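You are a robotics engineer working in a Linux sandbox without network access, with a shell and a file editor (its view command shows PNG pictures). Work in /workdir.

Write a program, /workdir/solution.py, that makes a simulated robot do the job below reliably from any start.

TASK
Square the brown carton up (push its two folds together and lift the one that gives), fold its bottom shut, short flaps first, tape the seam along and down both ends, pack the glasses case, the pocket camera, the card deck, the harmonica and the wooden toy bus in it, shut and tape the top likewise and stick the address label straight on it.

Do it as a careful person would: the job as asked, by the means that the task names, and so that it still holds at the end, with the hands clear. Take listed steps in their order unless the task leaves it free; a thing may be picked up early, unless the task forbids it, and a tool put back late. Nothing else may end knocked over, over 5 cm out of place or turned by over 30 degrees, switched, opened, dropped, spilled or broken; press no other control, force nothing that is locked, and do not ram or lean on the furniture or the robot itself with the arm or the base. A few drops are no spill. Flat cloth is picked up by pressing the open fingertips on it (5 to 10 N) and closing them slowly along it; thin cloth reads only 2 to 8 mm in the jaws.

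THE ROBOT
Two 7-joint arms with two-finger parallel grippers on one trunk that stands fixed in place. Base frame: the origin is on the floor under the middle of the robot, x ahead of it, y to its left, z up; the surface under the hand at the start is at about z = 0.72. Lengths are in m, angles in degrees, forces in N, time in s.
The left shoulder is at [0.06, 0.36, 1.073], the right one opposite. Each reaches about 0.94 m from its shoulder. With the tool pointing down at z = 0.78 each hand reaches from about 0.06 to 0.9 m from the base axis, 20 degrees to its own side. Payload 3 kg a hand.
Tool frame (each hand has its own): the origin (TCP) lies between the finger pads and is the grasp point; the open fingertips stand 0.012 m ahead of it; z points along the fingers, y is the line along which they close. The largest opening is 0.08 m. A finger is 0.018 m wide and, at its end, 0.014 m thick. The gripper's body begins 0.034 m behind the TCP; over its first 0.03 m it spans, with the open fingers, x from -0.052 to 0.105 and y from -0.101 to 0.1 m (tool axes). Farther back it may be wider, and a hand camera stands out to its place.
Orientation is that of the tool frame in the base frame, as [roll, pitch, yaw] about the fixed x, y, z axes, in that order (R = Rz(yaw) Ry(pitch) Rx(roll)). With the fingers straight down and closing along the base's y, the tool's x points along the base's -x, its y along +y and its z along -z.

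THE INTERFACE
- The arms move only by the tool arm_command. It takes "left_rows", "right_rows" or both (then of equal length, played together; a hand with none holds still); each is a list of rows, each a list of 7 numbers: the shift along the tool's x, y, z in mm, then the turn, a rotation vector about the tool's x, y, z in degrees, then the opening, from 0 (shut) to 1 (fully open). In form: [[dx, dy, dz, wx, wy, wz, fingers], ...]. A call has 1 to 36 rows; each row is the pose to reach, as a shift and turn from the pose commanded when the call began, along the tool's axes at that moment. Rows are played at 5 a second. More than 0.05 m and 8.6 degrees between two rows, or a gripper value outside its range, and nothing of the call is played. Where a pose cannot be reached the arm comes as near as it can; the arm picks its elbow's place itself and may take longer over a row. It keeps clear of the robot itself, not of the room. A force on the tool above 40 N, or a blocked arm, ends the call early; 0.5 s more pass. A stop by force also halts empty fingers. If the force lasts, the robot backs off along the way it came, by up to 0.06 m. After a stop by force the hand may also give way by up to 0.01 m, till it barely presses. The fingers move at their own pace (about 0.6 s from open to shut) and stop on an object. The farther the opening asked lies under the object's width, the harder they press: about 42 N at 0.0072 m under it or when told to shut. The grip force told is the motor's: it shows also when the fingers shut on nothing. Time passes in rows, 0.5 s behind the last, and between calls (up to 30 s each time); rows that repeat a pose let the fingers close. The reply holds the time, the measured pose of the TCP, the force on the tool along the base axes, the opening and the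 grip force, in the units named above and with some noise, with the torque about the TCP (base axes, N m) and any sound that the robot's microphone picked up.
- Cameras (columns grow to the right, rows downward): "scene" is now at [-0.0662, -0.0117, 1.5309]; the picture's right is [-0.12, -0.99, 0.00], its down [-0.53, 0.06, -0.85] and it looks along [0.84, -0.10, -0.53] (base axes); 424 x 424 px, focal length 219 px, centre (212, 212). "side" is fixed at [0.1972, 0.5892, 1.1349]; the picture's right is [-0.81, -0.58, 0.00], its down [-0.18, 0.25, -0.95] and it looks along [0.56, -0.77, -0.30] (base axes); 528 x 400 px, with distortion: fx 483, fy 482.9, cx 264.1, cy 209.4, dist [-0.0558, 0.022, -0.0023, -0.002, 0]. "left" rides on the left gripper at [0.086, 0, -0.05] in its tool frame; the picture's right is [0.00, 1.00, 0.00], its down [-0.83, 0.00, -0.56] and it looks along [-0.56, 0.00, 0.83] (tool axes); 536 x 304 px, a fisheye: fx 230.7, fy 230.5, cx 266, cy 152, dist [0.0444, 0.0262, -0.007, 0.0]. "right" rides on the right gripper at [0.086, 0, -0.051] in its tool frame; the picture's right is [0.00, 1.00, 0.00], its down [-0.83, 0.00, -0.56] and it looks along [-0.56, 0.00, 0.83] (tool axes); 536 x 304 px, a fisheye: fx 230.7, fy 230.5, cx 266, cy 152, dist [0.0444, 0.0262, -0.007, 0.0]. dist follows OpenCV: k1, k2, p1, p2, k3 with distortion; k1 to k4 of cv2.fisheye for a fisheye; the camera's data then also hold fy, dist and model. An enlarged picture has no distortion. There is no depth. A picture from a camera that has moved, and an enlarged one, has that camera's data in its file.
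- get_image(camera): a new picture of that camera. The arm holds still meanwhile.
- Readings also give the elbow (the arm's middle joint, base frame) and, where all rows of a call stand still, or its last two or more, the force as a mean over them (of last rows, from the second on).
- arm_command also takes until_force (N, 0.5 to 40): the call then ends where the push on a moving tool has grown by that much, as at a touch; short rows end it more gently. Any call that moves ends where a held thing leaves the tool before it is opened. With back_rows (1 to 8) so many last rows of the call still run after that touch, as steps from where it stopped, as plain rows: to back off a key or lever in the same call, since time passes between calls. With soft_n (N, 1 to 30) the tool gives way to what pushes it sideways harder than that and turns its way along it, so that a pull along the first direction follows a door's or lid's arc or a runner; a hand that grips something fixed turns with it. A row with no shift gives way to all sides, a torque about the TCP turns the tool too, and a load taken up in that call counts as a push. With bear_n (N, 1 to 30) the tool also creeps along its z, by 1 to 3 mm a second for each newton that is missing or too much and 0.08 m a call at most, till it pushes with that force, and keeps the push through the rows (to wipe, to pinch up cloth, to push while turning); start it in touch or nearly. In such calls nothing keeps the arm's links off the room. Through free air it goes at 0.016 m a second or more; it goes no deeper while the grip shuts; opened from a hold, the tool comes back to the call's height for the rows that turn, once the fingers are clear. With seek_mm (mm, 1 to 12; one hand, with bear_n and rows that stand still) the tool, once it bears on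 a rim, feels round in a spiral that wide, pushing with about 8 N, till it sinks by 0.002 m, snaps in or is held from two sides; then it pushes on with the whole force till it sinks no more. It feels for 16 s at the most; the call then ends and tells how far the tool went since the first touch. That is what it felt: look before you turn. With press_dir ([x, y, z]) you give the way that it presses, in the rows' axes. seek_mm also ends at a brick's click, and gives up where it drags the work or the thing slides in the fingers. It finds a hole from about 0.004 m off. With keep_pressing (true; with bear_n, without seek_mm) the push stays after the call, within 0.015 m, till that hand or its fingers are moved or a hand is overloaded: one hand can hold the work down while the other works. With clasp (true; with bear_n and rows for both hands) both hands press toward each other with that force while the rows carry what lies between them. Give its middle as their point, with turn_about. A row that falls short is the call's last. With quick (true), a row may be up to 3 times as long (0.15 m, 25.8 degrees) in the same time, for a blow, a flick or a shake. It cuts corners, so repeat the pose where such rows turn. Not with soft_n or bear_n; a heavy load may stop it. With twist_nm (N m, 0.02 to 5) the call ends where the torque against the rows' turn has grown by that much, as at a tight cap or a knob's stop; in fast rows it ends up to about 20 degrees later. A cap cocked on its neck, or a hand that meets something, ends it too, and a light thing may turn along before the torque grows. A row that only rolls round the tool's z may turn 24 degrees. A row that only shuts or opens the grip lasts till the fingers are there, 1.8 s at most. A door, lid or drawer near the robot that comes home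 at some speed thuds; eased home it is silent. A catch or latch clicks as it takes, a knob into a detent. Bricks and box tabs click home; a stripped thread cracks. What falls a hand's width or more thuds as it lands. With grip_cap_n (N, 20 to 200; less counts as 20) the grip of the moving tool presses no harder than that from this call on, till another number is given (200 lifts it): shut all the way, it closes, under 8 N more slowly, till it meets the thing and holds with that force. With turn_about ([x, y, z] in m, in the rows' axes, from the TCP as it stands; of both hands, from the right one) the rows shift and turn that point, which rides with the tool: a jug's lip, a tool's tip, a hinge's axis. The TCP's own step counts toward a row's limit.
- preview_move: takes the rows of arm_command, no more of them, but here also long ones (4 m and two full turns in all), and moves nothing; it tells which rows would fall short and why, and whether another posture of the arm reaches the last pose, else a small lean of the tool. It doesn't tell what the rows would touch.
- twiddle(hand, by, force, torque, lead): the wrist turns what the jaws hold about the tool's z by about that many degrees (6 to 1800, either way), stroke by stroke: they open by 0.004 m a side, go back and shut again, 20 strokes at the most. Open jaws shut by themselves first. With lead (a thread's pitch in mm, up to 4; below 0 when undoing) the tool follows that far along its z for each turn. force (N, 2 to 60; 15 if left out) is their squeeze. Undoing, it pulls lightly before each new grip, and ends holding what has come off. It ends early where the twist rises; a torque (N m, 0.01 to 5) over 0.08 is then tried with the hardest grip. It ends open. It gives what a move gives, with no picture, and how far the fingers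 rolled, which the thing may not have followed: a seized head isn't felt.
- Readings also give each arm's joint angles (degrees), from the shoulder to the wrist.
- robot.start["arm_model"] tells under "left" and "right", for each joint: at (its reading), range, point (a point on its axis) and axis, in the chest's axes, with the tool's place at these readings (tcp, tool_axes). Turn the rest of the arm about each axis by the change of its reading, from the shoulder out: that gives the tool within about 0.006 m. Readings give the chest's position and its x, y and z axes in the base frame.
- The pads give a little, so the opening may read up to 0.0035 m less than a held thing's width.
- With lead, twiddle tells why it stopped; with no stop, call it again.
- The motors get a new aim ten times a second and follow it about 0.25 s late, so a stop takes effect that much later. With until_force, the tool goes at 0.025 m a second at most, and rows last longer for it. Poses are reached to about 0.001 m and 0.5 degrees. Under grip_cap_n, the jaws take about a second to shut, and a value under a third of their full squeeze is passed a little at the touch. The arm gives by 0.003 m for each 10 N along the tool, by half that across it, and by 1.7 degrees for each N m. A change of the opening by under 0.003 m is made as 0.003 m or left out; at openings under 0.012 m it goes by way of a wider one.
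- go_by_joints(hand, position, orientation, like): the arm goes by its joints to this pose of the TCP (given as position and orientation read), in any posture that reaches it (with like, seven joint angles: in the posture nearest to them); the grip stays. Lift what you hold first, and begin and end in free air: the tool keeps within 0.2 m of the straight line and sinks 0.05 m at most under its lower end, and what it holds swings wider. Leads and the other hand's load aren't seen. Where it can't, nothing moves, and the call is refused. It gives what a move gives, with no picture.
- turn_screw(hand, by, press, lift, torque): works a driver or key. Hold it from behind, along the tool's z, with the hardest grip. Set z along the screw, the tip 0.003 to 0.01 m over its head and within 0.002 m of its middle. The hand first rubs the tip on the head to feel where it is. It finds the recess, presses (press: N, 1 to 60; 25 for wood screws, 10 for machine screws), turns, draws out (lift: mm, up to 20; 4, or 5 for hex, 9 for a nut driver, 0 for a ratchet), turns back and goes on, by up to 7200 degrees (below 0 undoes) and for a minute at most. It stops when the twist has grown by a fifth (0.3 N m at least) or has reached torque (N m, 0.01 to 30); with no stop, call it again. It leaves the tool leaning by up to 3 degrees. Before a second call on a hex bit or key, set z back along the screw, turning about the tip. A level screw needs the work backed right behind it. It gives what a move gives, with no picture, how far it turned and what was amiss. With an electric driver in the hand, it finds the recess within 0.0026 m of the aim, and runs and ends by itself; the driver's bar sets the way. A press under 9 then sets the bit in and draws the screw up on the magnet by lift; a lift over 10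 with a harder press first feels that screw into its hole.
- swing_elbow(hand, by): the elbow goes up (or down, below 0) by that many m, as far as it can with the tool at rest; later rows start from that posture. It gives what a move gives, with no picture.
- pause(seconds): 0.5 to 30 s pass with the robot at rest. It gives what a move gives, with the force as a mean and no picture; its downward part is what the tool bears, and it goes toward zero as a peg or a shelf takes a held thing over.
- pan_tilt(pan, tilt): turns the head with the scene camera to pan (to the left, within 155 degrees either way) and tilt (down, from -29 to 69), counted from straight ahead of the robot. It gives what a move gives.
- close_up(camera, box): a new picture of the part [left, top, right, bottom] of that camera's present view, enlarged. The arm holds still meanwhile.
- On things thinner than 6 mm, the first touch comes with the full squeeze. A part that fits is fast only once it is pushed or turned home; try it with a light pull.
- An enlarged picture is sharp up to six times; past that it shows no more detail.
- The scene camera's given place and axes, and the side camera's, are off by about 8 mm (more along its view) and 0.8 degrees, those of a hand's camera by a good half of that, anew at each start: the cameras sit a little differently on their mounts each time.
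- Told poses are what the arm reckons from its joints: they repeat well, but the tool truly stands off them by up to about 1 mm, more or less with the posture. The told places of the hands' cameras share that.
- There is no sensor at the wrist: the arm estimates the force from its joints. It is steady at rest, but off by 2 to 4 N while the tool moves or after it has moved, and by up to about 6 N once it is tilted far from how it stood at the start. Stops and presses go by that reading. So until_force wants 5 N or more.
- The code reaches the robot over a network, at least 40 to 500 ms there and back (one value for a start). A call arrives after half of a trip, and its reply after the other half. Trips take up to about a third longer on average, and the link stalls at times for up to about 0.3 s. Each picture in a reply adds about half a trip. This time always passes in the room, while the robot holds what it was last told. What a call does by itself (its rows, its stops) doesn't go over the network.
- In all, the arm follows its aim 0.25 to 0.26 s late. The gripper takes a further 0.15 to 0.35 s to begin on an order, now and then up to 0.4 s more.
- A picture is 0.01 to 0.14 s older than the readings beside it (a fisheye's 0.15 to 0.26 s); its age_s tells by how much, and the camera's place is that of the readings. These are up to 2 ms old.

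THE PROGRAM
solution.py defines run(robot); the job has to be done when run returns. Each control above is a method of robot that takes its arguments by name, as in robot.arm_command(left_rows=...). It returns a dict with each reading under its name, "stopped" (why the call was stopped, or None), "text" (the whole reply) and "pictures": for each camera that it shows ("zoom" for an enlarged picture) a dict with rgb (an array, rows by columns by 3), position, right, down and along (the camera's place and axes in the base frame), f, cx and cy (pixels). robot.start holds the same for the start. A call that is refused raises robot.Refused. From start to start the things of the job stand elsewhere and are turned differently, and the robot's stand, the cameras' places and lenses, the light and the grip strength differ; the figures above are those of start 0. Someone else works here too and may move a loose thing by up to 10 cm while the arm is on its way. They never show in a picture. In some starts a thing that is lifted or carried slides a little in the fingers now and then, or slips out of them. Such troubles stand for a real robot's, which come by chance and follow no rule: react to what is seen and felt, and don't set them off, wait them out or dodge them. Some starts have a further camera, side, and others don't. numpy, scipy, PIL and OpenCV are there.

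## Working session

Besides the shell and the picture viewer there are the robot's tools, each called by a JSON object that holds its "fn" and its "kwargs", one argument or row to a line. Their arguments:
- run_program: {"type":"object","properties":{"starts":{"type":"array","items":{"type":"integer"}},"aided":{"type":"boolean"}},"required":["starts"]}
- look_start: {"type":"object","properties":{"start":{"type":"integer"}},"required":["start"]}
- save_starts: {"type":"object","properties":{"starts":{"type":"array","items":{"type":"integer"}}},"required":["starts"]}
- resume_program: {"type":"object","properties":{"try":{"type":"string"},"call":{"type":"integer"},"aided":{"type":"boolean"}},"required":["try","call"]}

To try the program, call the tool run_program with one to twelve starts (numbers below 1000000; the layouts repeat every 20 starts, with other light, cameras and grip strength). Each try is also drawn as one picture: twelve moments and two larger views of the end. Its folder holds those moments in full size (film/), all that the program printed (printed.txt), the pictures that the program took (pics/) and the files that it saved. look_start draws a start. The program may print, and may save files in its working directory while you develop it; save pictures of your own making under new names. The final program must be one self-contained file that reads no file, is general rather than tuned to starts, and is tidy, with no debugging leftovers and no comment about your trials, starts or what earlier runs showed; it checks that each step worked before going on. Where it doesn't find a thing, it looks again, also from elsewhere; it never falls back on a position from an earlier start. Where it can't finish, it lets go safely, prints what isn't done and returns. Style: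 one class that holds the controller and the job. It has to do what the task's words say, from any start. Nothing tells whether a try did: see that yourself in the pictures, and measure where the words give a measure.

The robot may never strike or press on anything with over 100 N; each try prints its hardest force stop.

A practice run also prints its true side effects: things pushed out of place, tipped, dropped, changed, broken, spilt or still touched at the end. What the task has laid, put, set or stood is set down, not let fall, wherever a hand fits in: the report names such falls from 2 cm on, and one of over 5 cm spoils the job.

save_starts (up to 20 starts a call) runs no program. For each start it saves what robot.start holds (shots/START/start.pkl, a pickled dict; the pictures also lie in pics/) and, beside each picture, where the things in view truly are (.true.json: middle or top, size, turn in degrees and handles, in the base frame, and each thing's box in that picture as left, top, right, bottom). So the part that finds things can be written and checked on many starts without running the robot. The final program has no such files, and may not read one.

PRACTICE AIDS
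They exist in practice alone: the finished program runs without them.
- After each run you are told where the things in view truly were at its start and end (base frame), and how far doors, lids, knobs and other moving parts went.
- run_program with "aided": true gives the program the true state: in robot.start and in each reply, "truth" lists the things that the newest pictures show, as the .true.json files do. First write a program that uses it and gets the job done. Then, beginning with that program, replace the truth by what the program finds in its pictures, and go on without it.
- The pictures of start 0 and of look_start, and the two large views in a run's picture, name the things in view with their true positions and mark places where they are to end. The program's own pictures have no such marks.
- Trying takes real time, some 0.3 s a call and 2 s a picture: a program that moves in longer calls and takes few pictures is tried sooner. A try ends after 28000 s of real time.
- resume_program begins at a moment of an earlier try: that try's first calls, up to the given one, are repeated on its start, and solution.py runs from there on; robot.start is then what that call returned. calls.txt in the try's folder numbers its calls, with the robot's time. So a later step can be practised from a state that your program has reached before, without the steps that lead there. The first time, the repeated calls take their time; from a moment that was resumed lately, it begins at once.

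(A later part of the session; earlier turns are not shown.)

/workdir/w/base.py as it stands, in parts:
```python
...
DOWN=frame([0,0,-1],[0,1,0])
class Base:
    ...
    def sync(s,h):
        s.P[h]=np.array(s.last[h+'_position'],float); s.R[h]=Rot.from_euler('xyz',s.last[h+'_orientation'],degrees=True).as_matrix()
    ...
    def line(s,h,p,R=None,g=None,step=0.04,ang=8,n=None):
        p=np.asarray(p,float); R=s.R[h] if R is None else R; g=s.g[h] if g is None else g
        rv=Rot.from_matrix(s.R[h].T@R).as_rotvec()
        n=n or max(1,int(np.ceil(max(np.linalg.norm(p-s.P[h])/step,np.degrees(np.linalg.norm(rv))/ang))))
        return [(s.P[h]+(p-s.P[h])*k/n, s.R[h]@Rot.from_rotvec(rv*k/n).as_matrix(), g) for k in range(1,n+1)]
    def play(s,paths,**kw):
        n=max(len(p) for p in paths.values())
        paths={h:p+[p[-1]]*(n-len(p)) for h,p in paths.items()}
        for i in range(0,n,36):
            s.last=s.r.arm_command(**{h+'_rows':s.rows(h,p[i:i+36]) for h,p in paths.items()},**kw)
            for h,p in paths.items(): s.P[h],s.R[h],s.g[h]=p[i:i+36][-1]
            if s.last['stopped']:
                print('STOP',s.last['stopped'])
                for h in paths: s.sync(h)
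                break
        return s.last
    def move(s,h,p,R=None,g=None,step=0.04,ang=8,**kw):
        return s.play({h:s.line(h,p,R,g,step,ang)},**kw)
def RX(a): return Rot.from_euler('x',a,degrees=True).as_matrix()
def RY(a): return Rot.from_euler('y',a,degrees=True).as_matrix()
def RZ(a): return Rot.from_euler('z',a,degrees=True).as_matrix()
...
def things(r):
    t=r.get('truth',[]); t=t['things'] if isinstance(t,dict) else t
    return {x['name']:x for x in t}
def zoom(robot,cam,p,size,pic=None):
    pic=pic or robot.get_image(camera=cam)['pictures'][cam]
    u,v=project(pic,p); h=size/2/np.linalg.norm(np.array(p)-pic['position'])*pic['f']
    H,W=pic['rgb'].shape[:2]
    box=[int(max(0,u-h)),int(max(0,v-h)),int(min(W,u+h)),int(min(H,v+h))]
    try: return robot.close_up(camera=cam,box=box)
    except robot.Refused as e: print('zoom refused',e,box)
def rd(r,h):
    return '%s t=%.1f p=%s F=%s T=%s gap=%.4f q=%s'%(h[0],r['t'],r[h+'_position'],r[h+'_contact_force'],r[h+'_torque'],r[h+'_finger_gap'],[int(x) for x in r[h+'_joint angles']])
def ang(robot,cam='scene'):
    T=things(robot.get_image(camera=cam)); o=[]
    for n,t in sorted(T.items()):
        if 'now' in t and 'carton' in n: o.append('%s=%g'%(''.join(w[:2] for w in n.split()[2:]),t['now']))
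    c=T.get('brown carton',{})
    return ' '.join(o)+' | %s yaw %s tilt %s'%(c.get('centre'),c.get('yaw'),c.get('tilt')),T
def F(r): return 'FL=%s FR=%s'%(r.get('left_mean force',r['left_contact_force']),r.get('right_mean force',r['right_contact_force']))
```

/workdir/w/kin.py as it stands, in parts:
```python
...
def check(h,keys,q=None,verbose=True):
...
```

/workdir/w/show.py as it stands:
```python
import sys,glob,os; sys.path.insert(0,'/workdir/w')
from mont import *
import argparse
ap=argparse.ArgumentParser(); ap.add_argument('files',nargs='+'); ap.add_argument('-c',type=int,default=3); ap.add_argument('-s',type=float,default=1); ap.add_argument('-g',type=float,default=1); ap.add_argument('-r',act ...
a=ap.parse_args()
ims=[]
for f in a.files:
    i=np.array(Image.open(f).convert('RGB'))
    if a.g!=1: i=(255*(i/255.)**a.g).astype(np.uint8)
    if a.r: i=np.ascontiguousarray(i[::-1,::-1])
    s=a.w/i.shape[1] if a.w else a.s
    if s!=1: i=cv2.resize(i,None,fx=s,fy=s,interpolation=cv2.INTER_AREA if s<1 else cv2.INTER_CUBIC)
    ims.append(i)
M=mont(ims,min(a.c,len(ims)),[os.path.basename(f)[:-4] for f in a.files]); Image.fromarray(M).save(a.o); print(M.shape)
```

{"fn": "run_program", "kwargs": {
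  "starts": [1],
  "aided": true
}}

```text
start 1: the program ran to its end; ended at 48 s after 64 calls; force stops 0; side effects: none; picture: runs/007_start1/film.png
truly, at the start (base frame, m): brown carton middle [0.705, -0.11, 0.731], turned -90.0 degrees; glasses case middle [0.87, 0.12, 0.746], turned -90.0 degrees; brown carton inside top [0.66, -0.11, 0.812], turned -90.0 degrees; pocket camera middle [0.77, 0.195, 0.743], turned -90.0 degrees; card deck middle [0.77, 0.074, 0.738], turned -90.0 degrees; harmonica middle [0.66, 0.12, 0.739], turned -90.0 degrees; wooden toy bus middle [0.695, -0.465, 0.746], turned -90.0 degrees; address label middle [0.825, -0.475, 0.804], turned -90.0 degrees; brown carton back bottom flap middle [0.614, -0.27, 0.74], turned to 0.0 degrees (shut 90.0, open 0.0); brown carton front bottom flap middle [0.614, -0.11, 0.731], turned to 0.0 degrees (shut 90.0, open 0.0); brown carton left bottom flap middle [0.618, -0.08, 0.737], turned to 0.0 degrees (shut 90.0, open 0.0); brown carton back wall middle [0.705, -0.27, 0.74], turned to 178.0 degrees (shut 90.0, open 0.0); brown carton left wall middle [0.705, -0.08, 0.737], turned to 2.0 degrees (shut 90.0, open 0.0); green work board middle [0.735, -0.21, 0.724], turned -90.0 degrees; brown carton back top flap middle [0.796, -0.27, 0.74], turned to 0.0 degrees (shut 90.0, open 0.0); brown carton left top flap middle [0.792, -0.08, 0.737], turned to 0.0 degrees (shut 90.0, open 0.0)
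truly, at the end (base frame, m): brown carton middle [0.705, -0.123, 0.731], turned -90.0 degrees; glasses case middle [0.87, 0.12, 0.746], turned -90.0 degrees; brown carton inside top [0.66, -0.123, 0.812], turned -90.0 degrees; pocket camera middle [0.77, 0.195, 0.743], turned -90.0 degrees; card deck middle [0.77, 0.074, 0.738], turned -90.0 degrees; harmonica middle [0.66, 0.12, 0.739], turned -90.0 degrees; wooden toy bus middle [0.695, -0.465, 0.746], turned -90.0 degrees; address label middle [0.825, -0.475, 0.804], turned -90.0 degrees; brown carton left wall middle [0.705, -0.093, 0.737], turned to 2.0 degrees (shut 90.0, open 0.0); brown carton right wall middle [0.705, -0.314, 0.734], turned to 2.0 degrees (shut 90.0, open 0.0); brown carton back wall middle [0.705, -0.283, 0.74], turned to 178.0 degrees (shut 90.0, open 0.0); brown carton right bottom flap middle [0.618, -0.314, 0.734], turned to -0.0 degrees (shut 90.0, open 0.0); brown carton left top flap middle [0.792, -0.093, 0.737], turned to 0.0 degrees (shut 90.0, open 0.0); brown carton left bottom flap middle [0.617, -0.093, 0.737], turned to 0.0 degrees (shut 90.0, open 0.0); brown carton back bottom flap middle [0.614, -0.283, 0.74], turned to 0.0 degrees (shut 90.0, open 0.0); brown carton right top flap middle [0.793, -0.313, 0.734], turned to -0.0 degrees (shut 90.0, open 0.0)
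truly, parts that move: brown carton back bottom flap turns from 90 (shut) to 0 (open) degrees: 0 at the start, 0 to 0 on the way, 0 at the end; brown carton front bottom flap turns from 90 (shut) to 0 (open) degrees: 0 at the start, 0 to 0 on the way, 0 at the end; brown carton left bottom flap turns from 90 (shut) to 0 (open) degrees: 0 at the start, 0 to 0 on the way, 0 at the end; brown carton back wall turns from 90 (shut) to 0 (open) degrees: 178 at the start, 178 to 178 on the way, 178 at the end; brown carton left wall turns from 90 (shut) to 0 (open) degrees: 2 at the start, 2 to 2 on the way, 2 at the end; brown carton back top flap turns from 90 (shut) to 0 (open) degrees: 0 at the start, 0 to 0 on the way, 0 at the end; brown carton left top flap turns from 90 (shut) to 0 (open) degrees: 0 at the start, 0 to 0 on the way, 0 at the end; brown carton right bottom flap turns from 90 (shut) to 0 (open) degrees: -0 at the start, -0 to -0 on the way, -0 at the end
3 FL=[0.19, 1.18, -0.47] FR=[0.72, -1.49, -0.52] =2 ribofl=-0 | [0.705, -0.11, 0.731] yaw -90.0 tilt 0
4 FL=[0.3, 0.61, 0.3] FR=[-0.44, -1.03, 0.34] =2 ribofl=-0 | [0.705, -0.11, 0.731] yaw -90.0 tilt 0
5 FL=[0.24, 0.93, 0.5] FR=[0.54, -1.13, 1.02] =2 ribofl=-0 | [0.705, -0.112, 0.731] yaw -90.0 tilt 0
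6 FL=[-0.16, 1.05, 0.13] FR=[0.94, -1.97, -0.36] =2 ribofl=-0 | [0.705, -0.114, 0.731] yaw -90.0 tilt 0
7 FL=[0.27, 1.59, 0.22] FR=[0.59, -1.05, 0.1] =2 ribofl=-0 | [0.705, -0.116, 0.731] yaw -90.0 tilt 0
8 FL=[0.73, 1.25, 0.21] FR=[0.43, -1.34, 0.3] =2 ribofl=-0 | [0.705, -0.117, 0.731] yaw -90.0 tilt 0
9 FL=[0.5, 1.91, -0.65] FR=[0.62, -1.4, 0.43] =2 ribofl=-0 | [0.705, -0.119, 0.731] yaw -90.0 tilt 0
10 FL=[0.63, 1.4, -0.07] FR=[0.52, -1.5, 0.15] =2 ribofl=-0 | [0.705, -0.121, 0.731] yaw -90.0 tilt 0
11 FL=[1.01, 2.22, 1.15] FR=[0.24, -1.83, 0.69] =2 ribofl=-0 | [0.705, -0.123, 0.731] yaw -90.0 tilt 0
2 FL=[0.84, 1.0, -0.78] FR=[0.26, -1.82, 0.73] =2 ribofl=-0 | [0.705, -0.123, 0.731] yaw -90.0 tilt 0
4 FL=[0.7, -0.26, -0.71] FR=[0.26, -1.81, 0.71] =2 ribofl=-0 | [0.705, -0.123, 0.731] yaw -90.0 tilt 0
7 FL=[0.84, -0.13, -0.54] FR=[0.22, -1.8, 0.73] =2 ribofl=-0 | [0.705, -0.123, 0.731] yaw -90.0 tilt 0
10 FL=[0.57, 0.55, -0.39] FR=[0.22, -1.84, 0.75] =2 ribofl=-0 | [0.705, -0.123, 0.731] yaw -90.0 tilt 0
15 FL=[0.09, 0.87, -1.12] FR=[0.25, -1.8, 0.73] =2 ribofl=-0 | [0.705, -0.123, 0.731] yaw -90.0 tilt 0
20 FL=[0.38, -0.11, -0.53] FR=[0.25, -1.82, 0.71] =2 ribofl=-0 | [0.705, -0.123, 0.731] yaw -90.0 tilt 0
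30 FL=[1.1, 0.35, -2.39] FR=[0.29, -1.85, 0.76] =2 ribofl=-0 | [0.705, -0.123, 0.731] yaw -90.0 tilt 0
```

```bash
cd /workdir; python3 w/show.py runs/007_start1/pics/*zoom.png -g 0.6 -w 400 -c 3
python3 - <<'EOF'
import re
s=open('/workdir/w/base.py').read()
s=s.replace("""            if s.last['stopped']:
                print('STOP',s.last['stopped'])
                for h in paths: s.sync(h)
                break
""","""            extra=[l for l in s.last['text'].split('\\n') if not l.startswith(('t:','left_','right_','chest','head pan','left joints allow','right joints allow'))]
            if extra: print('NOTE',' / '.join(extra)[:330])
            for h in paths:
                e=np.linalg.norm(s.P[h]-s.last[h+'_position'])
                if e>0.008 and not s.last['stopped']: print('OFF',h,np.round(s.P[h],3),s.last[h+'_position'])
            if s.last['stopped'] or any('short' in l for l in extra):
                for h in paths: s.sync(h)
                break
""")
open('/workdir/w/base.py','w').write(s)
EOF
cd w;  python3 - <<'EOF'
from kin import *
check('right',[([0.52,-0.40,0.85],RY(-35)@DOWN),([0.54,-0.40,0.77],RY(-35)@DOWN)])
EOF
```

```text
(800, 1200, 3)
right [ 0.52 -0.4   0.85] q [  32   15  -31  140  148    9 -142] err 0mm 0deg elbow [ 0.21 -0.32  1.36] wrist [ 0.46 -0.35  1.06] d=0.399
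right [ 0.54 -0.4   0.77] q [  47   37  -42  136  146   24 -126] err 0mm 0deg elbow [ 0.26 -0.22  1.29] wrist [ 0.46 -0.33  0.97] d=0.418
```

View /workdir/w/v.png

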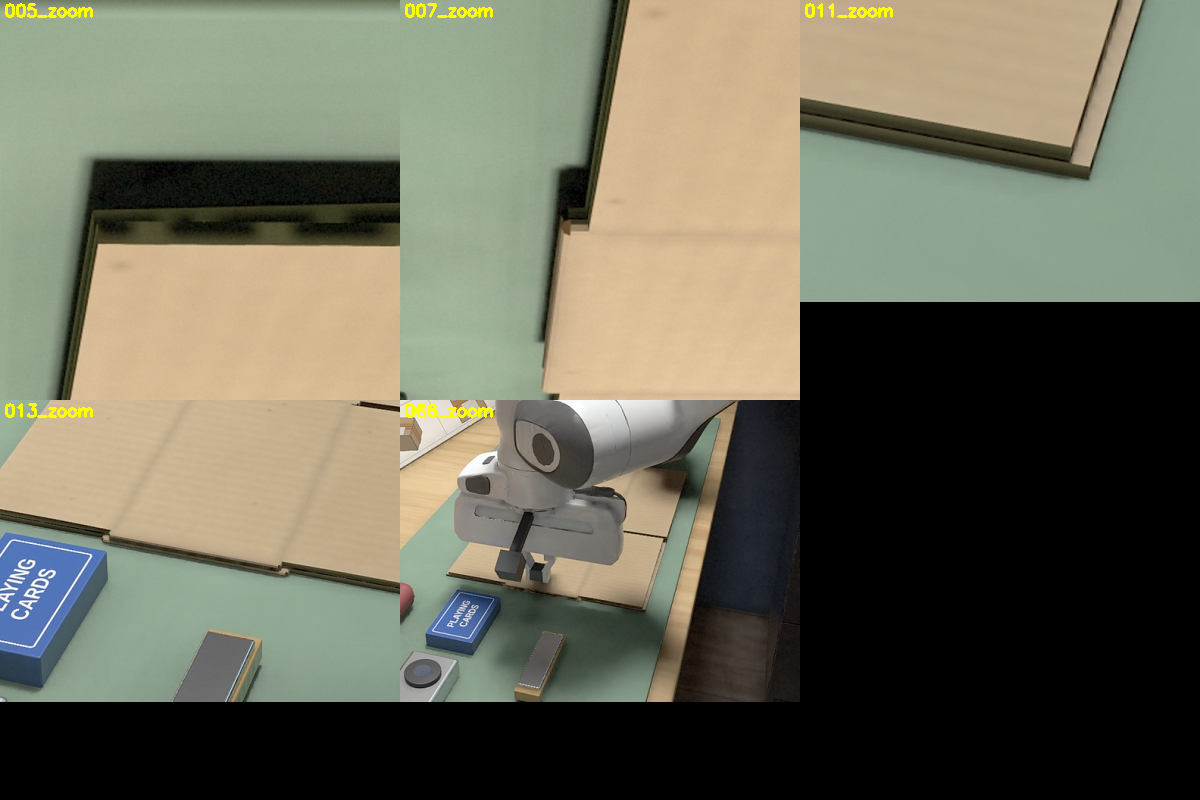

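```bash
cd /workdir; cat w/base.py > solution.py; cat >> solution.py <<'EOF'
def run(robot):
    b=Base(robot)
    robot.pan_tilt(pan=-8,tilt=45)
    RL=RZ(-90)@DOWN; RR=RZ(90)@DOWN
    x=0.705
    b.play({'left':b.line('left',[x,0.016,0.85],RL,0.0),'right':b.line('right',[x,-0.398,0.85],RR,0.0)})
    b.play({'left':b.line('left',[x,0.016,0.7425],step=0.02),'right':b.line('right',[x,-0.398,0.7425],step=0.02)})
    for k in range(4,12):
        b.play({'left':b.line('left',[x,0.016-0.002*k,0.7425]),'right':b.line('right',[x,-0.398+0.002*k,0.7425])})
        r=robot.pause(seconds=0.6); print(k,F(r),ang(robot)[0].split('lewa')[-1])
        if r['right_mean force'][1]<-14: break
    yl=b.P['left'][1]
    for dz in (2,4,7,10,15,20,30):
        b.move('left',[x,yl,0.7425+dz/1000],step=0.003)
        r=robot.pause(seconds=0.6); print(dz,F(r),ang(robot)[0].split('lewa')[-1])
    zoom(robot,'side',[0.65,-0.1,0.75],0.4)
EOF
```

```text
(no output)
```

{"fn": "run_program", "kwargs": {
  "starts": [1],
  "aided": true
}}

```text
start 1: the program ran to its end; ended at 34 s after 41 calls; force stops 1, the hardest at 72 N; side effects: parcel is still touched; parcel back is still touched; parcel left is still touched; picture: runs/008_start1/film.png
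truly, at the start (base frame, m): brown carton middle [0.705, -0.11, 0.731], turned -90.0 degrees; glasses case middle [0.87, 0.12, 0.746], turned -90.0 degrees; brown carton inside top [0.66, -0.11, 0.812], turned -90.0 degrees; pocket camera middle [0.77, 0.195, 0.743], turned -90.0 degrees; card deck middle [0.77, 0.074, 0.738], turned -90.0 degrees; harmonica middle [0.66, 0.12, 0.739], turned -90.0 degrees; wooden toy bus middle [0.695, -0.465, 0.746], turned -90.0 degrees; address label middle [0.825, -0.475, 0.804], turned -90.0 degrees; brown carton back bottom flap middle [0.614, -0.27, 0.74], turned to 0.0 degrees (shut 90.0, open 0.0); brown carton front bottom flap middle [0.614, -0.11, 0.731], turned to 0.0 degrees (shut 90.0, open 0.0); brown carton left bottom flap middle [0.618, -0.08, 0.737], turned to 0.0 degrees (shut 90.0, open 0.0); brown carton back wall middle [0.705, -0.27, 0.74], turned to 178.0 degrees (shut 90.0, open 0.0); brown carton left wall middle [0.705, -0.08, 0.737], turned to 2.0 degrees (shut 90.0, open 0.0); green work board middle [0.735, -0.21, 0.724], turned -90.0 degrees; brown carton back top flap middle [0.796, -0.27, 0.74], turned to 0.0 degrees (shut 90.0, open 0.0); brown carton left top flap middle [0.792, -0.08, 0.737], turned to 0.0 degrees (shut 90.0, open 0.0)
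truly, at the end (base frame, m): brown carton middle [0.706, -0.111, 0.751], turned -90.0 degrees; glasses case middle [0.87, 0.12, 0.746], turned -90.0 degrees; brown carton inside top [0.661, -0.117, 0.832], turned -90.0 degrees; pocket camera middle [0.77, 0.195, 0.743], turned -90.0 degrees; card deck middle [0.77, 0.074, 0.738], turned -90.0 degrees; harmonica middle [0.66, 0.12, 0.739], turned -90.0 degrees; wooden toy bus middle [0.695, -0.465, 0.746], turned -90.0 degrees; address label middle [0.825, -0.475, 0.804], turned -90.0 degrees; brown carton right wall middle [0.705, -0.301, 0.739], turned to 2.0 degrees (shut 90.0, open 0.0); brown carton left wall middle [0.706, -0.081, 0.76], turned to 2.0 degrees (shut 90.0, open 0.0); brown carton back wall middle [0.705, -0.271, 0.748], turned to 178.0 degrees (shut 90.0, open 0.0); brown carton right bottom flap middle [0.617, -0.3, 0.739], turned to -0.0 degrees (shut 90.0, open 0.0); brown carton right top flap middle [0.792, -0.301, 0.739], turned to -0.0 degrees (shut 90.0, open 0.0); brown carton left bottom flap middle [0.619, -0.081, 0.76], turned to 0.0 degrees (shut 90.0, open 0.0); brown carton left top flap middle [0.794, -0.082, 0.76], turned to 0.0 degrees (shut 90.0, open 0.0); brown carton back bottom flap middle [0.614, -0.27, 0.748], turned to 0.0 degrees (shut 90.0, open 0.0)
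truly, parts that move: brown carton back bottom flap turns from 90 (shut) to 0 (open) degrees: 0 at the start, 0 to 0 on the way, 0 at the end; brown carton front bottom flap turns from 90 (shut) to 0 (open) degrees: 0 at the start, 0 to 0 on the way, 0 at the end; brown carton left bottom flap turns from 90 (shut) to 0 (open) degrees: 0 at the start, 0 to 0 on the way, 0 at the end; brown carton back wall turns from 90 (shut) to 0 (open) degrees: 178 at the start, 178 to 178 on the way, 178 at the end; brown carton left wall turns from 90 (shut) to 0 (open) degrees: 2 at the start, 2 to 2 on the way, 2 at the end; brown carton back top flap turns from 90 (shut) to 0 (open) degrees: 0 at the start, 0 to 0 on the way, 0 at the end; brown carton left top flap turns from 90 (shut) to 0 (open) degrees: 0 at the start, 0 to 0 on the way, 0 at the end; brown carton front top flap turns from 90 (shut) to 0 (open) degrees: 0 at the start, 0 to 0 on the way, 0 at the end
NOTE stops so far: 1, the hardest at 72 N / stopped in row 6 (right hand): the force on the tool passed its limit at 72 N (the readings are from after the stop); the commanded pose is now the measured one
NOTE stops so far: 1, the hardest at 72 N
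4 FL=[0.02, 0.08, -0.41] FR=[0.29, -0.61, 1.22] =2 | [0.705, -0.11, 0.731] yaw -90.0 tilt 0
NOTE stops so far: 1, the hardest at 72 N
5 FL=[0.37, 2.97, -0.27] FR=[0.2, -3.57, 1.68] =2 | [0.705, -0.111, 0.731] yaw -90.0 tilt 0
NOTE stops so far: 1, the hardest at 72 N
6 FL=[-0.32, 6.34, 0.74] FR=[0.29, -6.25, 1.88] =2 | [0.705, -0.111, 0.731] yaw -90.0 tilt 0
NOTE stops so far: 1, the hardest at 72 N
7 FL=[-0.3, 9.88, 0.78] FR=[0.36, -11.11, 0.86] =2 | [0.706, -0.111, 0.731] yaw -90.0 tilt 0
NOTE stops so far: 1, the hardest at 72 N
8 FL=[-1.32, 14.04, 2.3] FR=[0.48, -14.92, 0.73] =2 | [0.706, -0.111, 0.731] yaw -90.0 tilt 0
NOTE stops so far: 1, the hardest at 72 N
2 FL=[0.53, 13.68, -1.34] FR=[0.47, -14.29, 0.85] =2 | [0.706, -0.111, 0.731] yaw -90.0 tilt 0
NOTE stops so far: 1, the hardest at 72 N
4 FL=[-0.09, 14.19, -2.25] FR=[0.49, -14.79, 0.68] =2 | [0.706, -0.111, 0.732] yaw -90.0 tilt 0
NOTE stops so far: 1, the hardest at 72 N
7 FL=[1.03, 13.68, -2.01] FR=[0.47, -14.92, 0.6] =2 | [0.706, -0.111, 0.734] yaw -90.0 tilt 1
NOTE stops so far: 1, the hardest at 72 N
10 FL=[0.49, 13.42, -0.89] FR=[0.65, -15.0, 0.55] =2 | [0.706, -0.111, 0.737] yaw -90.0 tilt 1
NOTE stops so far: 1, the hardest at 72 N
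15 FL=[-0.32, 13.88, -1.84] FR=[0.64, -14.7, 0.46] =2 | [0.706, -0.111, 0.74] yaw -90.0 tilt 2
NOTE stops so far: 1, the hardest at 72 N
20 FL=[1.01, 14.93, -0.27] FR=[0.6, -14.9, 0.31] =2 | [0.706, -0.111, 0.744] yaw -90.0 tilt 3
NOTE stops so far: 1, the hardest at 72 N
30 FL=[0.93, 12.89, -1.44] FR=[1.19, -14.48, -0.73] =2 | [0.706, -0.111, 0.751] yaw -90.0 tilt 4
```

```bash
cd /workdir; sed -i "s/'left joints allow','right joints allow'/'left joints allow','right joints allow','stops so far'/" w/base.py
cat w/base.py > solution.py; cat >> solution.py <<'EOF'
def run(robot):
    b=Base(robot)
    robot.pan_tilt(pan=-8,tilt=45)
    def trial(RL,RR,x,yl,yr,zl,zr):
        b.play({'left':b.line('left',[x,yl+0.006,0.80],RL,0.0),'right':b.line('right',[x,yr-0.006,0.80],RR,0.0)})
        b.play({'left':b.line('left',[x,yl+0.006,zl],step=0.008),'right':b.line('right',[x,yr-0.006,zr],step=0.008)})
        for k in range(0,16,2):
            b.play({'left':b.line('left',[x,yl-0.001*k,zl],step=0.002),'right':b.line('right',[x,yr+0.001*k,zr],step=0.002)})
            r=robot.pause(seconds=0.6); a=ang(robot); print(k,F(r),a[0].split('lewa')[-1])
            if r['right_mean force'][1]<-30 or a[1].get('brown carton left wall',{}).get('now',0)>4: break
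        for dz in (2,4,7):
            b.move('right',[x,yr+0.001*k,zr+dz/1000],step=0.003)
            r=robot.pause(seconds=0.6); a=ang(robot); print('up',dz,F(r),a[0].split('lewa')[-1])
        if a[1].get('brown carton left wall',{}).get('now',0)>3: return True
        b.move('right',[x,yr+0.001*k,zr],step=0.003)
        b.play({'left':b.line('left',[x,yl+0.006,zl],step=0.004),'right':b.line('right',[x,yr-0.006,zr],step=0.004)})
        b.play({'left':b.line('left',[x,yl+0.006,0.85]),'right':b.line('right',[x,yr-0.006,0.85])})
    if trial(RZ(-90)@DOWN,RZ(90)@DOWN,0.668,0.005,-0.385,0.7425,0.7425): return
    b.play({'left':b.line('left',[0.69,0.02,0.85],RX(-8)@DOWN),'right':b.line('right',[0.69,-0.40,0.85],RX(8)@DOWN)})
    trial(RX(-8)@DOWN,RX(8)@DOWN,0.69,0.012,-0.392,0.7440,0.7485)
    zoom(robot,'side',[0.69,0.0,0.74],0.08)
EOF
```

```text
(no output)
```

{"fn": "run_program", "kwargs": {
  "starts": [1],
  "aided": true
}}

```text
start 1: the program ran to its end; ended at 33 s after 36 calls; force stops 0; side effects: parcel board is still touched; parcel is still touched; parcel right is still touched; parcel back is still touched; parcel left is still touched; picture: runs/009_start1/film.png
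truly, at the start (base frame, m): brown carton middle [0.705, -0.11, 0.731], turned -90.0 degrees; glasses case middle [0.87, 0.12, 0.746], turned -90.0 degrees; brown carton inside top [0.66, -0.11, 0.812], turned -90.0 degrees; pocket camera middle [0.77, 0.195, 0.743], turned -90.0 degrees; card deck middle [0.77, 0.074, 0.738], turned -90.0 degrees; harmonica middle [0.66, 0.12, 0.739], turned -90.0 degrees; wooden toy bus middle [0.695, -0.465, 0.746], turned -90.0 degrees; address label middle [0.825, -0.475, 0.804], turned -90.0 degrees; brown carton back bottom flap middle [0.614, -0.27, 0.74], turned to 0.0 degrees (shut 90.0, open 0.0); brown carton front bottom flap middle [0.614, -0.11, 0.731], turned to 0.0 degrees (shut 90.0, open 0.0); brown carton left bottom flap middle [0.618, -0.08, 0.737], turned to 0.0 degrees (shut 90.0, open 0.0); brown carton back wall middle [0.705, -0.27, 0.74], turned to 178.0 degrees (shut 90.0, open 0.0); brown carton left wall middle [0.705, -0.08, 0.737], turned to 2.0 degrees (shut 90.0, open 0.0); green work board middle [0.735, -0.21, 0.724], turned -90.0 degrees; brown carton back top flap middle [0.796, -0.27, 0.74], turned to 0.0 degrees (shut 90.0, open 0.0); brown carton left top flap middle [0.792, -0.08, 0.737], turned to 0.0 degrees (shut 90.0, open 0.0)
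truly, at the end (base frame, m): brown carton middle [0.706, -0.11, 0.731], turned -90.0 degrees; glasses case middle [0.87, 0.12, 0.746], turned -90.0 degrees; brown carton inside top [0.661, -0.109, 0.812], turned -90.0 degrees; pocket camera middle [0.77, 0.195, 0.743], turned -90.0 degrees; card deck middle [0.77, 0.074, 0.738], turned -90.0 degrees; harmonica middle [0.66, 0.12, 0.739], turned -90.0 degrees; wooden toy bus middle [0.695, -0.465, 0.746], turned -90.0 degrees; address label middle [0.825, -0.475, 0.804], turned -90.0 degrees; brown carton left wall middle [0.706, -0.079, 0.741], turned to 4.7 degrees (shut 90.0, open 0.0); brown carton right wall middle [0.705, -0.3, 0.737], turned to 4.7 degrees (shut 90.0, open 0.0); brown carton right bottom flap middle [0.617, -0.299, 0.737], turned to -0.0 degrees (shut 90.0, open 0.0); brown carton left bottom flap middle [0.618, -0.079, 0.741], turned to 0.0 degrees (shut 90.0, open 0.0); brown carton back wall middle [0.705, -0.269, 0.748], turned to 175.3 degrees (shut 90.0, open 0.0); brown carton back bottom flap middle [0.614, -0.269, 0.748], turned to 0.0 degrees (shut 90.0, open 0.0); brown carton front bottom flap middle [0.614, -0.109, 0.731], turned to 0.0 degrees (shut 90.0, open 0.0); brown carton left top flap middle [0.793, -0.079, 0.741], turned to 0.0 degrees (shut 90.0, open 0.0)
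truly, parts that move: brown carton back bottom flap turns from 90 (shut) to 0 (open) degrees: 0 at the start, 0 to 0 on the way, 0 at the end; brown carton front bottom flap turns from 90 (shut) to 0 (open) degrees: 0 at the start, 0 to 0 on the way, 0 at the end; brown carton left bottom flap turns from 90 (shut) to 0 (open) degrees: 0 at the start, 0 to 0 on the way, 0 at the end; brown carton back wall turns from 90 (shut) to 0 (open) degrees: 178 at the start, 175.3 to 178 on the way, 175.3 at the end; brown carton left wall turns from 90 (shut) to 0 (open) degrees: 2 at the start, 2 to 4.7 on the way, 4.7 at the end; brown carton back top flap turns from 90 (shut) to 0 (open) degrees: 0 at the start, 0 to 0 on the way, 0 at the end; brown carton left top flap turns from 90 (shut) to 0 (open) degrees: 0 at the start, 0 to 0 on the way, 0 at the end; brown carton front top flap turns from 90 (shut) to 0 (open) degrees: 0 at the start, 0 to 0 on the way, 0 at the end
0 FL=[0.18, 6.13, 2.38] FR=[-0.29, -6.77, 0.96] =2 | [0.705, -0.11, 0.731] yaw -90.0 tilt 0
2 FL=[-0.05, 9.71, 3.31] FR=[-0.89, -10.16, 1.38] =2 | [0.706, -0.11, 0.731] yaw -90.0 tilt 0
4 FL=[-0.67, 13.45, 4.37] FR=[-0.1, -13.59, 0.64] =2 | [0.706, -0.11, 0.731] yaw -90.0 tilt 0
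OFF left [ 0.668 -0.001  0.742] [0.6702, 0.0082, 0.7422]
OFF right [ 0.668 -0.379  0.742] [0.668, -0.3881, 0.7425]
6 FL=[0.67, 16.24, 3.34] FR=[-0.2, -17.09, 0.71] =2 | [0.706, -0.11, 0.731] yaw -90.0 tilt 0
OFF left [ 0.668 -0.003  0.742] [0.6707, 0.0082, 0.7422]
OFF right [ 0.668 -0.377  0.742] [0.6684, -0.388, 0.7426]
8 FL=[0.77, 19.48, 4.97] FR=[-0.18, -20.75, 0.77] =2 | [0.706, -0.11, 0.731] yaw -90.0 tilt 0
OFF left [ 0.668 -0.005  0.742] [0.6713, 0.0081, 0.742]
OFF right [ 0.668 -0.375  0.742] [0.6683, -0.3878, 0.7428]
10 FL=[0.21, 23.51, 5.15] FR=[-0.5, -24.5, 0.56] =2.1 | [0.706, -0.11, 0.731] yaw -90.0 tilt 0
OFF left [ 0.668 -0.007  0.742] [0.6726, 0.0083, 0.7421]
OFF right [ 0.668 -0.373  0.742] [0.6676, -0.3877, 0.7429]
12 FL=[0.22, 27.6, 4.98] FR=[-0.79, -28.96, 0.5] =2.2 | [0.706, -0.11, 0.731] yaw -90.0 tilt 0
OFF left [ 0.668 -0.009  0.742] [0.6731, 0.008, 0.7421]
OFF right [ 0.668 -0.371  0.742] [0.6676, -0.3876, 0.7428]
14 FL=[0.52, 30.85, 5.95] FR=[-1.02, -32.81, 0.55] =2.1 | [0.706, -0.11, 0.731] yaw -90.0 tilt 0
OFF right [ 0.668 -0.371  0.744] [0.6678, -0.3877, 0.7446]
up 2 FL=[0.57, 31.01, 5.98] FR=[-0.19, -32.78, -0.25] =2.7 | [0.706, -0.11, 0.731] yaw -90.0 tilt 0
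OFF right [ 0.668 -0.371  0.746] [0.6678, -0.3875, 0.7463]
up 4 FL=[0.63, 31.09, 5.99] FR=[-0.3, -32.6, -0.57] =3.4 | [0.706, -0.11, 0.731] yaw -90.0 tilt 0
OFF right [ 0.668 -0.371  0.75 ] [0.6677, -0.3875, 0.75]
up 7 FL=[0.65, 31.21, 6.02] FR=[-0.7, -32.2, -0.27] =4.7 | [0.706, -0.11, 0.731] yaw -90.0 tilt 0
```

```bash
cd /workdir; sed -i "s/if e>0.008 and/if e>0.022 and/" w/base.py
cat w/base.py > solution.py; cat >> solution.py <<'EOF'
def run(robot):
    b=Base(robot)
    x=0.668
    RL=RZ(-90)@DOWN; RR=RZ(90)@DOWN
    b.P['left']=np.array([x,-0.009,0.7425]); b.P['right']=np.array([x,-0.371,0.7495]); b.R['left']=RL; b.R['right']=RR; b.g={'left':0.0,'right':0.0}
    def fold(th):
        t=np.radians(th); t0=np.radians(2)
        return np.array([x,-0.389+0.16*(np.cos(t0)-np.cos(t)),0.7425+0.16*(np.sin(t)-np.sin(t0))])
    for th,pre in ((7,12),(10,7),(15,4),(22,3),(30,2),(45,1)):
        b.play({'left':b.line('left',[x,0.009-pre/1000,0.7432],n=4),'right':b.line('right',fold(th)+[0,pre/1000,0],n=4)})
        r=robot.pause(seconds=0.6); print(th,F(r),ang(robot)[0])
    b.move('left',b.P['left']+[0,0.01,0],step=0.005); r=robot.pause(seconds=0.6); print('left off',F(r),ang(robot)[0])
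    b.move('right',b.P['right']+[0,-0.06,0],step=0.005); r=robot.pause(seconds=1); print('right off',F(r),ang(robot)[0])
    r=robot.pause(seconds=10); print('right off',F(r),ang(robot)[0])
    robot.get_image(camera='side')
EOF
```

```text
(no output)
```

{"fn": "resume_program", "kwargs": {
  "try": "009_start1",
  "call": 36,
  "aided": true
}}

```text
start 1: the program ran to its end; ended at 68 s after 27 calls; force stops 0; side effects: none; picture: runs/010_start1/film.png
truly, at the start (base frame, m): brown carton middle [0.705, -0.11, 0.731], turned -90.0 degrees; glasses case middle [0.87, 0.12, 0.746], turned -90.0 degrees; brown carton inside top [0.66, -0.11, 0.812], turned -90.0 degrees; pocket camera middle [0.77, 0.195, 0.743], turned -90.0 degrees; card deck middle [0.77, 0.074, 0.738], turned -90.0 degrees; harmonica middle [0.66, 0.12, 0.739], turned -90.0 degrees; wooden toy bus middle [0.695, -0.465, 0.746], turned -90.0 degrees; address label middle [0.825, -0.475, 0.804], turned -90.0 degrees; brown carton back bottom flap middle [0.614, -0.27, 0.74], turned to 0.0 degrees (shut 90.0, open 0.0); brown carton front bottom flap middle [0.614, -0.11, 0.731], turned to 0.0 degrees (shut 90.0, open 0.0); brown carton left bottom flap middle [0.618, -0.08, 0.737], turned to 0.0 degrees (shut 90.0, open 0.0); brown carton back wall middle [0.705, -0.27, 0.74], turned to 178.0 degrees (shut 90.0, open 0.0); brown carton left wall middle [0.705, -0.08, 0.737], turned to 2.0 degrees (shut 90.0, open 0.0); green work board middle [0.735, -0.21, 0.724], turned -90.0 degrees; brown carton back top flap middle [0.796, -0.27, 0.74], turned to 0.0 degrees (shut 90.0, open 0.0); brown carton left top flap middle [0.792, -0.08, 0.737], turned to 0.0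 degrees (shut 90.0, open 0.0)
truly, at the end (base frame, m): brown carton middle [0.705, -0.101, 0.731], turned -90.0 degrees; glasses case middle [0.87, 0.12, 0.746], turned -90.0 degrees; brown carton inside top [0.661, -0.101, 0.812], turned -90.0 degrees; pocket camera middle [0.77, 0.195, 0.743], turned -90.0 degrees; card deck middle [0.77, 0.074, 0.738], turned -90.0 degrees; harmonica middle [0.66, 0.12, 0.739], turned -90.0 degrees; wooden toy bus middle [0.695, -0.465, 0.746], turned -90.0 degrees; address label middle [0.825, -0.475, 0.804], turned -90.0 degrees; brown carton left wall middle [0.705, -0.069, 0.749], turned to 10.1 degrees (shut 90.0, open 0.0); brown carton left bottom flap middle [0.618, -0.07, 0.749], turned to 0.0 degrees (shut 90.0, open 0.0); brown carton front bottom flap middle [0.614, -0.102, 0.731], turned to -0.0 degrees (shut 90.0, open 0.0); brown carton left top flap middle [0.793, -0.069, 0.749], turned to 0.0 degrees (shut 90.0, open 0.0); brown carton right wall middle [0.706, -0.29, 0.745], turned to 10.1 degrees (shut 90.0, open 0.0); brown carton right bottom flap middle [0.619, -0.291, 0.745], turned to -0.0 degrees (shut 90.0, open 0.0); brown carton back wall middle [0.706, -0.259, 0.763], turned to 169.9 degrees (shut 90.0, open 0.0); brown carton back bottom flap middle [0.615, -0.259, 0.763], turned to 0.0 degrees (shut 90.0, open 0.0)
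truly, parts that move: brown carton back bottom flap turns from 90 (shut) to 0 (open) degrees: 0 at the start, 0 to 0 on the way, 0 at the end; brown carton front bottom flap turns from 90 (shut) to 0 (open) degrees: 0 at the start, 0 to 0 on the way, -0 at the end; brown carton left bottom flap turns from 90 (shut) to 0 (open) degrees: 0 at the start, 0 to 0 on the way, 0 at the end; brown carton back wall turns from 90 (shut) to 0 (open) degrees: 178 at the start, 134.5 to 178 on the way, 169.9 at the end; brown carton left wall turns from 90 (shut) to 0 (open) degrees: 2 at the start, 2 to 45.5 on the way, 10.1 at the end; brown carton back top flap turns from 90 (shut) to 0 (open) degrees: 0 at the start, 0 to 0 on the way, 0 at the end; brown carton left top flap turns from 90 (shut) to 0 (open) degrees: 0 at the start, 0 to 0 on the way, 0 at the end; brown carton front top flap turns from 90 (shut) to 0 (open) degrees: 0 at the start, 0 to 0 on the way, 0 at the end
7 FL=[0.67, 20.3, 2.74] FR=[0.58, -21.02, -0.35] babofl=0 batofl=0 bawa=173 frbofl=0 frtofl=0 lebofl=0 letofl=0 lewa=7.1 | [0.706, -0.109, 0.731] yaw -90.0 tilt 0
10 FL=[0.61, 10.2, 0.61] FR=[0.09, -11.91, -1.73] babofl=0 batofl=0 bawa=169.9 frbofl=0 lebofl=0 letofl=0 lewa=10.1 ribofl=-0 | [0.706, -0.109, 0.731] yaw -90.0 tilt 0
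15 FL=[1.3, 7.64, 1.71] FR=[0.39, -9.59, -0.01] babofl=0 batofl=0 bawa=168.5 frbofl=0 lebofl=0 letofl=0 lewa=11.5 ribofl=-0 | [0.706, -0.109, 0.734] yaw -90.0 tilt 2
22 FL=[1.54, 9.54, 2.69] FR=[0.51, -11.29, -1.26] babofl=0 batofl=0 bawa=168 frbofl=0 lebofl=0 letofl=0 lewa=12 ribofl=-0 | [0.706, -0.107, 0.739] yaw -90.0 tilt 4
30 FL=[2.31, 5.98, 2.1] FR=[-0.75, -6.06, -0.55] babofl=0 bawa=151 frbofl=0 frtofl=-0 lebofl=0 letofl=0 lewa=29 ribofl=-0 | [0.706, -0.108, 0.732] yaw -90.0 tilt 1
45 FL=[1.59, 3.53, -0.24] FR=[-0.75, -6.04, 0.79] babofl=0 bawa=134.5 frbofl=0 frtofl=0 lebofl=0 letofl=0 lewa=45.5 ribofl=-0 | [0.706, -0.109, 0.731] yaw -90.0 tilt 0
left off FL=[-0.58, 0.81, -0.24] FR=[0.04, -3.23, 0.49] babofl=0 bawa=140.6 frbofl=0 frtofl=0 lebofl=0 letofl=0 lewa=39.4 ribofl=-0 | [0.706, -0.1, 0.735] yaw -90.0 tilt 2
right off FL=[-1.01, -1.47, -0.13] FR=[1.03, 0.36, 0.09] babofl=0 bawa=169.9 frbofl=-0 frtofl=0 lebofl=0 letofl=0 lewa=10.1 ribofl=-0 | [0.705, -0.101, 0.731] yaw -90.0 tilt 0
right off FL=[-0.98, -1.55, -0.15] FR=[1.04, 0.36, 0.08] babofl=0 bawa=169.9 frbofl=-0 frtofl=0 lebofl=0 letofl=0 lewa=10.1 ribofl=-0 | [0.705, -0.101, 0.731] yaw -90.0 tilt 0
```

```bash
cd /workdir
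cd w; python3 - <<'EOF'
from kin import *
# gun frame G=[u v w]; tool in gun frame
gam=20
TG=RY(-gam)@DOWN; tcpG=np.array([0.68-0.870,-0.622+0.656,-0.002])
def gun(roller,psi,al):
    # psi: yaw of travel direction s
    s=RZ(psi)@np.array([1,0,0]); a=np.radians(al); z=np.array([0,0,1.])
    u=np.sin(a)*s-np.cos(a)*z; v=-np.cos(a)*s-np.sin(a)*z; G=np.column_stack([u,v,np.cross(u,v)])
    return np.array(roller)+G@tcpG, G@TG
for psi in (180,150,135):
    print(psi); s=RZ(psi)@np.array([1,0,0]); c=np.array([0.68,-0.2,0.75])
    check('right',[([0.68,-0.622,0.756],TG),([0.68,-0.6,0.95],TG),gun([0.78,-0.3,0.85],psi,-45),gun(c-0.1*s,psi,-20),gun(c+0.08*s,psi,-20),gun(c+0.08*s,psi,45),gun(c-0.11*s+[0,0,0.05],psi,35),gun(c+0.12*s+[0,0,0.05],psi,-55)])
EOF
```

```text
180
right [ 0.68  -0.622  0.756] q [-28  46   6 108  22   9 -45] err 0mm 0deg elbow [ 0.32 -0.48  1.23] wrist [ 0.55 -0.56  0.93] d=0.549
right [ 0.68 -0.6   0.95] q [-20  21  -2 115  18  27 -36] err 0mm 0deg elbow [ 0.24 -0.43  1.34] wrist [ 0.54 -0.55  1.12] d=0.520
right [ 0.67  -0.298  1.008] q [-25  21  15 116  79  74  -1] err 0mm 0deg elbow [ 0.24 -0.42  1.34] wrist [ 0.56 -0.46  1.12] d=0.515
right [ 0.747 -0.198  0.94 ] q [-14  40  17  95  72  65  29] err 0mm 0deg elbow [ 0.32 -0.4   1.26] wrist [ 0.66 -0.37  1.06] d=0.598
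right [ 0.567 -0.198  0.94 ] q [-21  16  21 133  82  66  13] err 0mm 0deg elbow [ 0.22 -0.39  1.36] wrist [ 0.5  -0.36  1.08] d=0.436
right [ 0.758 -0.198  0.86 ] q [-7 66  7 61 62 92 98] err 0mm 0deg elbow [ 0.38 -0.39  1.13] wrist [ 0.74 -0.4   0.96] d=0.688
right [ 0.927 -0.198  0.936] q [-21  86  63  36   5  84 116] err 100mm 4deg elbow [ 0.38 -0.4   1.06] wrist [ 0.77 -0.4   1.01] d=0.717
right [ 0.424 -0.198  0.937] q [-95  51  90 162  79  28 -36] err 66mm 3deg elbow [ 0.12 -0.61  1.27] wrist [ 0.34 -0.37  1.06] d=0.282
150
right [ 0.68  -0.622  0.756] q [-28  46   6 108  22   9 -45] err 0mm 0deg elbow [ 0.32 -0.48  1.23] wrist [ 0.55 -0.56  0.93] d=0.549
right [ 0.68 -0.6   0.95] q [-20  21  -2 115  18  27 -36] err 0mm 0deg elbow [ 0.24 -0.43  1.34] wrist [ 0.54 -0.55  1.12] d=0.520
right [ 0.685 -0.243  1.008] q [-21  13  25 126 118  45 -14] err 0mm 0deg elbow [ 0.21 -0.38  1.36] wrist [ 0.52 -0.34  1.13] d=0.467
right [ 0.739 -0.232  0.94 ] q [-22  31  27 112 103  41  15] err 0mm 0deg elbow [ 0.28 -0.41  1.31] wrist [ 0.59 -0.34  1.07] d=0.533
right [ 0.583 -0.142  0.94 ] q [-24  13  39 138 128  43  -1] err 0mm 0deg elbow [ 0.2  -0.37  1.37] wrist [ 0.46 -0.26  1.09] d=0.410
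right [ 0.749 -0.237  0.86 ] q [-26  51  27  96  74  58  88] err 0mm 0deg elbow [ 0.34 -0.45  1.22] wrist [ 0.64 -0.4   0.97] d=0.593
right [ 0.895 -0.322  0.936] q [-14  69  10  47  69  72 105] err 0mm 0deg elbow [ 0.38 -0.42  1.11] wrist [ 0.76 -0.48  1.02] d=0.709
right [ 0.459 -0.07   0.937] q [-58  25  83 156 161  52 -74] err 3mm 2deg elbow [ 0.21 -0.44  1.35] wrist [ 0.35 -0.23  1.06] d=0.316
135
right [ 0.68  -0.622  0.756] q [-28  46   6 108  22   9 -45] err 0mm 0deg elbow [ 0.32 -0.48  1.23] wrist [ 0.55 -0.56  0.93] d=0.549
right [ 0.68 -0.6   0.95] q [-20  21  -2 115  18  27 -36] err 0mm 0deg elbow [ 0.24 -0.43  1.34] wrist [ 0.54 -0.55  1.12] d=0.520
right [ 0.703 -0.221  1.008] q [-16  15  27 123 145  34 -29] err 0mm 0deg elbow [ 0.22 -0.37  1.36] wrist [ 0.53 -0.29  1.14] d=0.484
right [ 0.729 -0.246  0.94 ] q [-22  28  29 116 127  33   1] err 0mm 0deg elbow [ 0.27 -0.4   1.32] wrist [ 0.57 -0.32  1.08] d=0.515
right [ 0.601 -0.119  0.94 ] q [-11  14  32 134 156  37 -15] err 0mm 0deg elbow [ 0.21 -0.35  1.36] wrist [ 0.46 -0.21  1.09] d=0.429
right [ 0.737 -0.254  0.86 ] q [-32  47  34 106  91  46  77] err 0mm 0deg elbow [ 0.32 -0.47  1.24] wrist [ 0.61 -0.39  0.98] d=0.554
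right [ 0.856 -0.373  0.936] q [-27  52  23  79  75  53  93] err 0mm 0deg elbow [ 0.34 -0.46  1.21] wrist [ 0.69 -0.49  1.04] d=0.647
right [ 0.5   -0.017  0.937] q [137  96 -79 139 161  32  59] err 55mm 8deg elbow [-0.11 -0.09  1.02] wrist [ 0.28 -0.03  0.99] d=0.407
```

```bash
cd /workdir; cat >> w/base.py <<'EOF'
def gunframe(psi,al):
    s=RZ(psi)@np.array([1,0,0]); a=np.radians(al); z=np.array([0,0,1.])
    u=np.sin(a)*s-np.cos(a)*z; v=-np.cos(a)*s-np.sin(a)*z
    return np.column_stack([u,v,np.cross(u,v)])
def FR(r,h='right'): return 'F=%s T=%s'%(r.get(h+'_mean force',r[h+'_contact_force']),r[h+'_torque'])
EOF
cat w/base.py > solution.py; cat >> solution.py <<'EOF'
def run(robot):
    b=Base(robot)
    robot.pan_tilt(pan=-15,tilt=45)
    TG=RY(-20)@DOWN; P=np.array([0.68,-0.622,0.756]); tcpG=P-[0.870,-0.656,0.758]
    b.move('right',P+[-0.02,0,0.1],TG,0.7); robot.get_image(camera='right')
    b.move('right',P+[0,0,0.012],step=0.02); r=b.move('right',P,step=0.002,until_force=6); print(rd(r,'right'))
    b.move('right',P,g=0.0); print(rd(robot.pause(seconds=1),'right')); zoom(robot,'side',P,0.25)
    b.move('right',P+[0,0,0.04],step=0.01); r=robot.get_image(camera='right'); print(things(r).get('red tape gun'))
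    b.move('right',[0.68,-0.6,0.95]); r=robot.get_image(camera='right'); print(things(r).get('red tape gun'))
    def gun(roller,al,psi=180):
        G=gunframe(psi,al); return np.array(roller)+G@tcpG,G@TG
    b.move('right',*gun([0.78,-0.25,0.88],-45)); b.move('right',*gun([0.78,-0.20,0.80],-20))
    r=robot.get_image(camera='side'); print(things(r).get('red tape gun'),b.P['right'])
    b.move('left',[0.66,-0.03,0.85],RZ(-90)@DOWN,0.0); b.move('left',[0.66,-0.03,0.752],step=0.02); r=b.move('left',[0.66,-0.03,0.743],step=0.002); print(FR(r,'left'))
    zoom(robot,'side',[0.78,-0.2,0.80],0.15); zoom(robot,'scene',[0.75,-0.2,0.88],0.35)
    b.move('right',*gun([0.78,-0.20,0.765],-20),step=0.01)
    z=0.765; f0=robot.pause(seconds=1)['right_mean force'][2]
    while z>0.735:
        z-=0.002; b.move('right',*gun([0.78,-0.20,z],-20)); r=robot.pause(seconds=0.6); print('%.3f'%z,FR(r))
        if r['right_mean force'][2]-f0>6: break
    for x in (0.775,0.77,0.76,0.74,0.70):
        r=b.move('right',*gun([x,-0.20,z],-20),step=0.005); r=robot.pause(seconds=0.6); print(x,FR(r),FR(r,'left'))
    zoom(robot,'side',[0.74,-0.2,0.76],0.2)
    for dz in (0.005,0.01,0.02,0.04):
        r=b.move('right',*gun([x,-0.20,z+dz],-20),step=0.005); r=robot.pause(seconds=0.6); print('up',dz,FR(r))
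    zoom(robot,'side',[0.74,-0.2,0.76],0.2)
EOF
```

```text
(no output)
```

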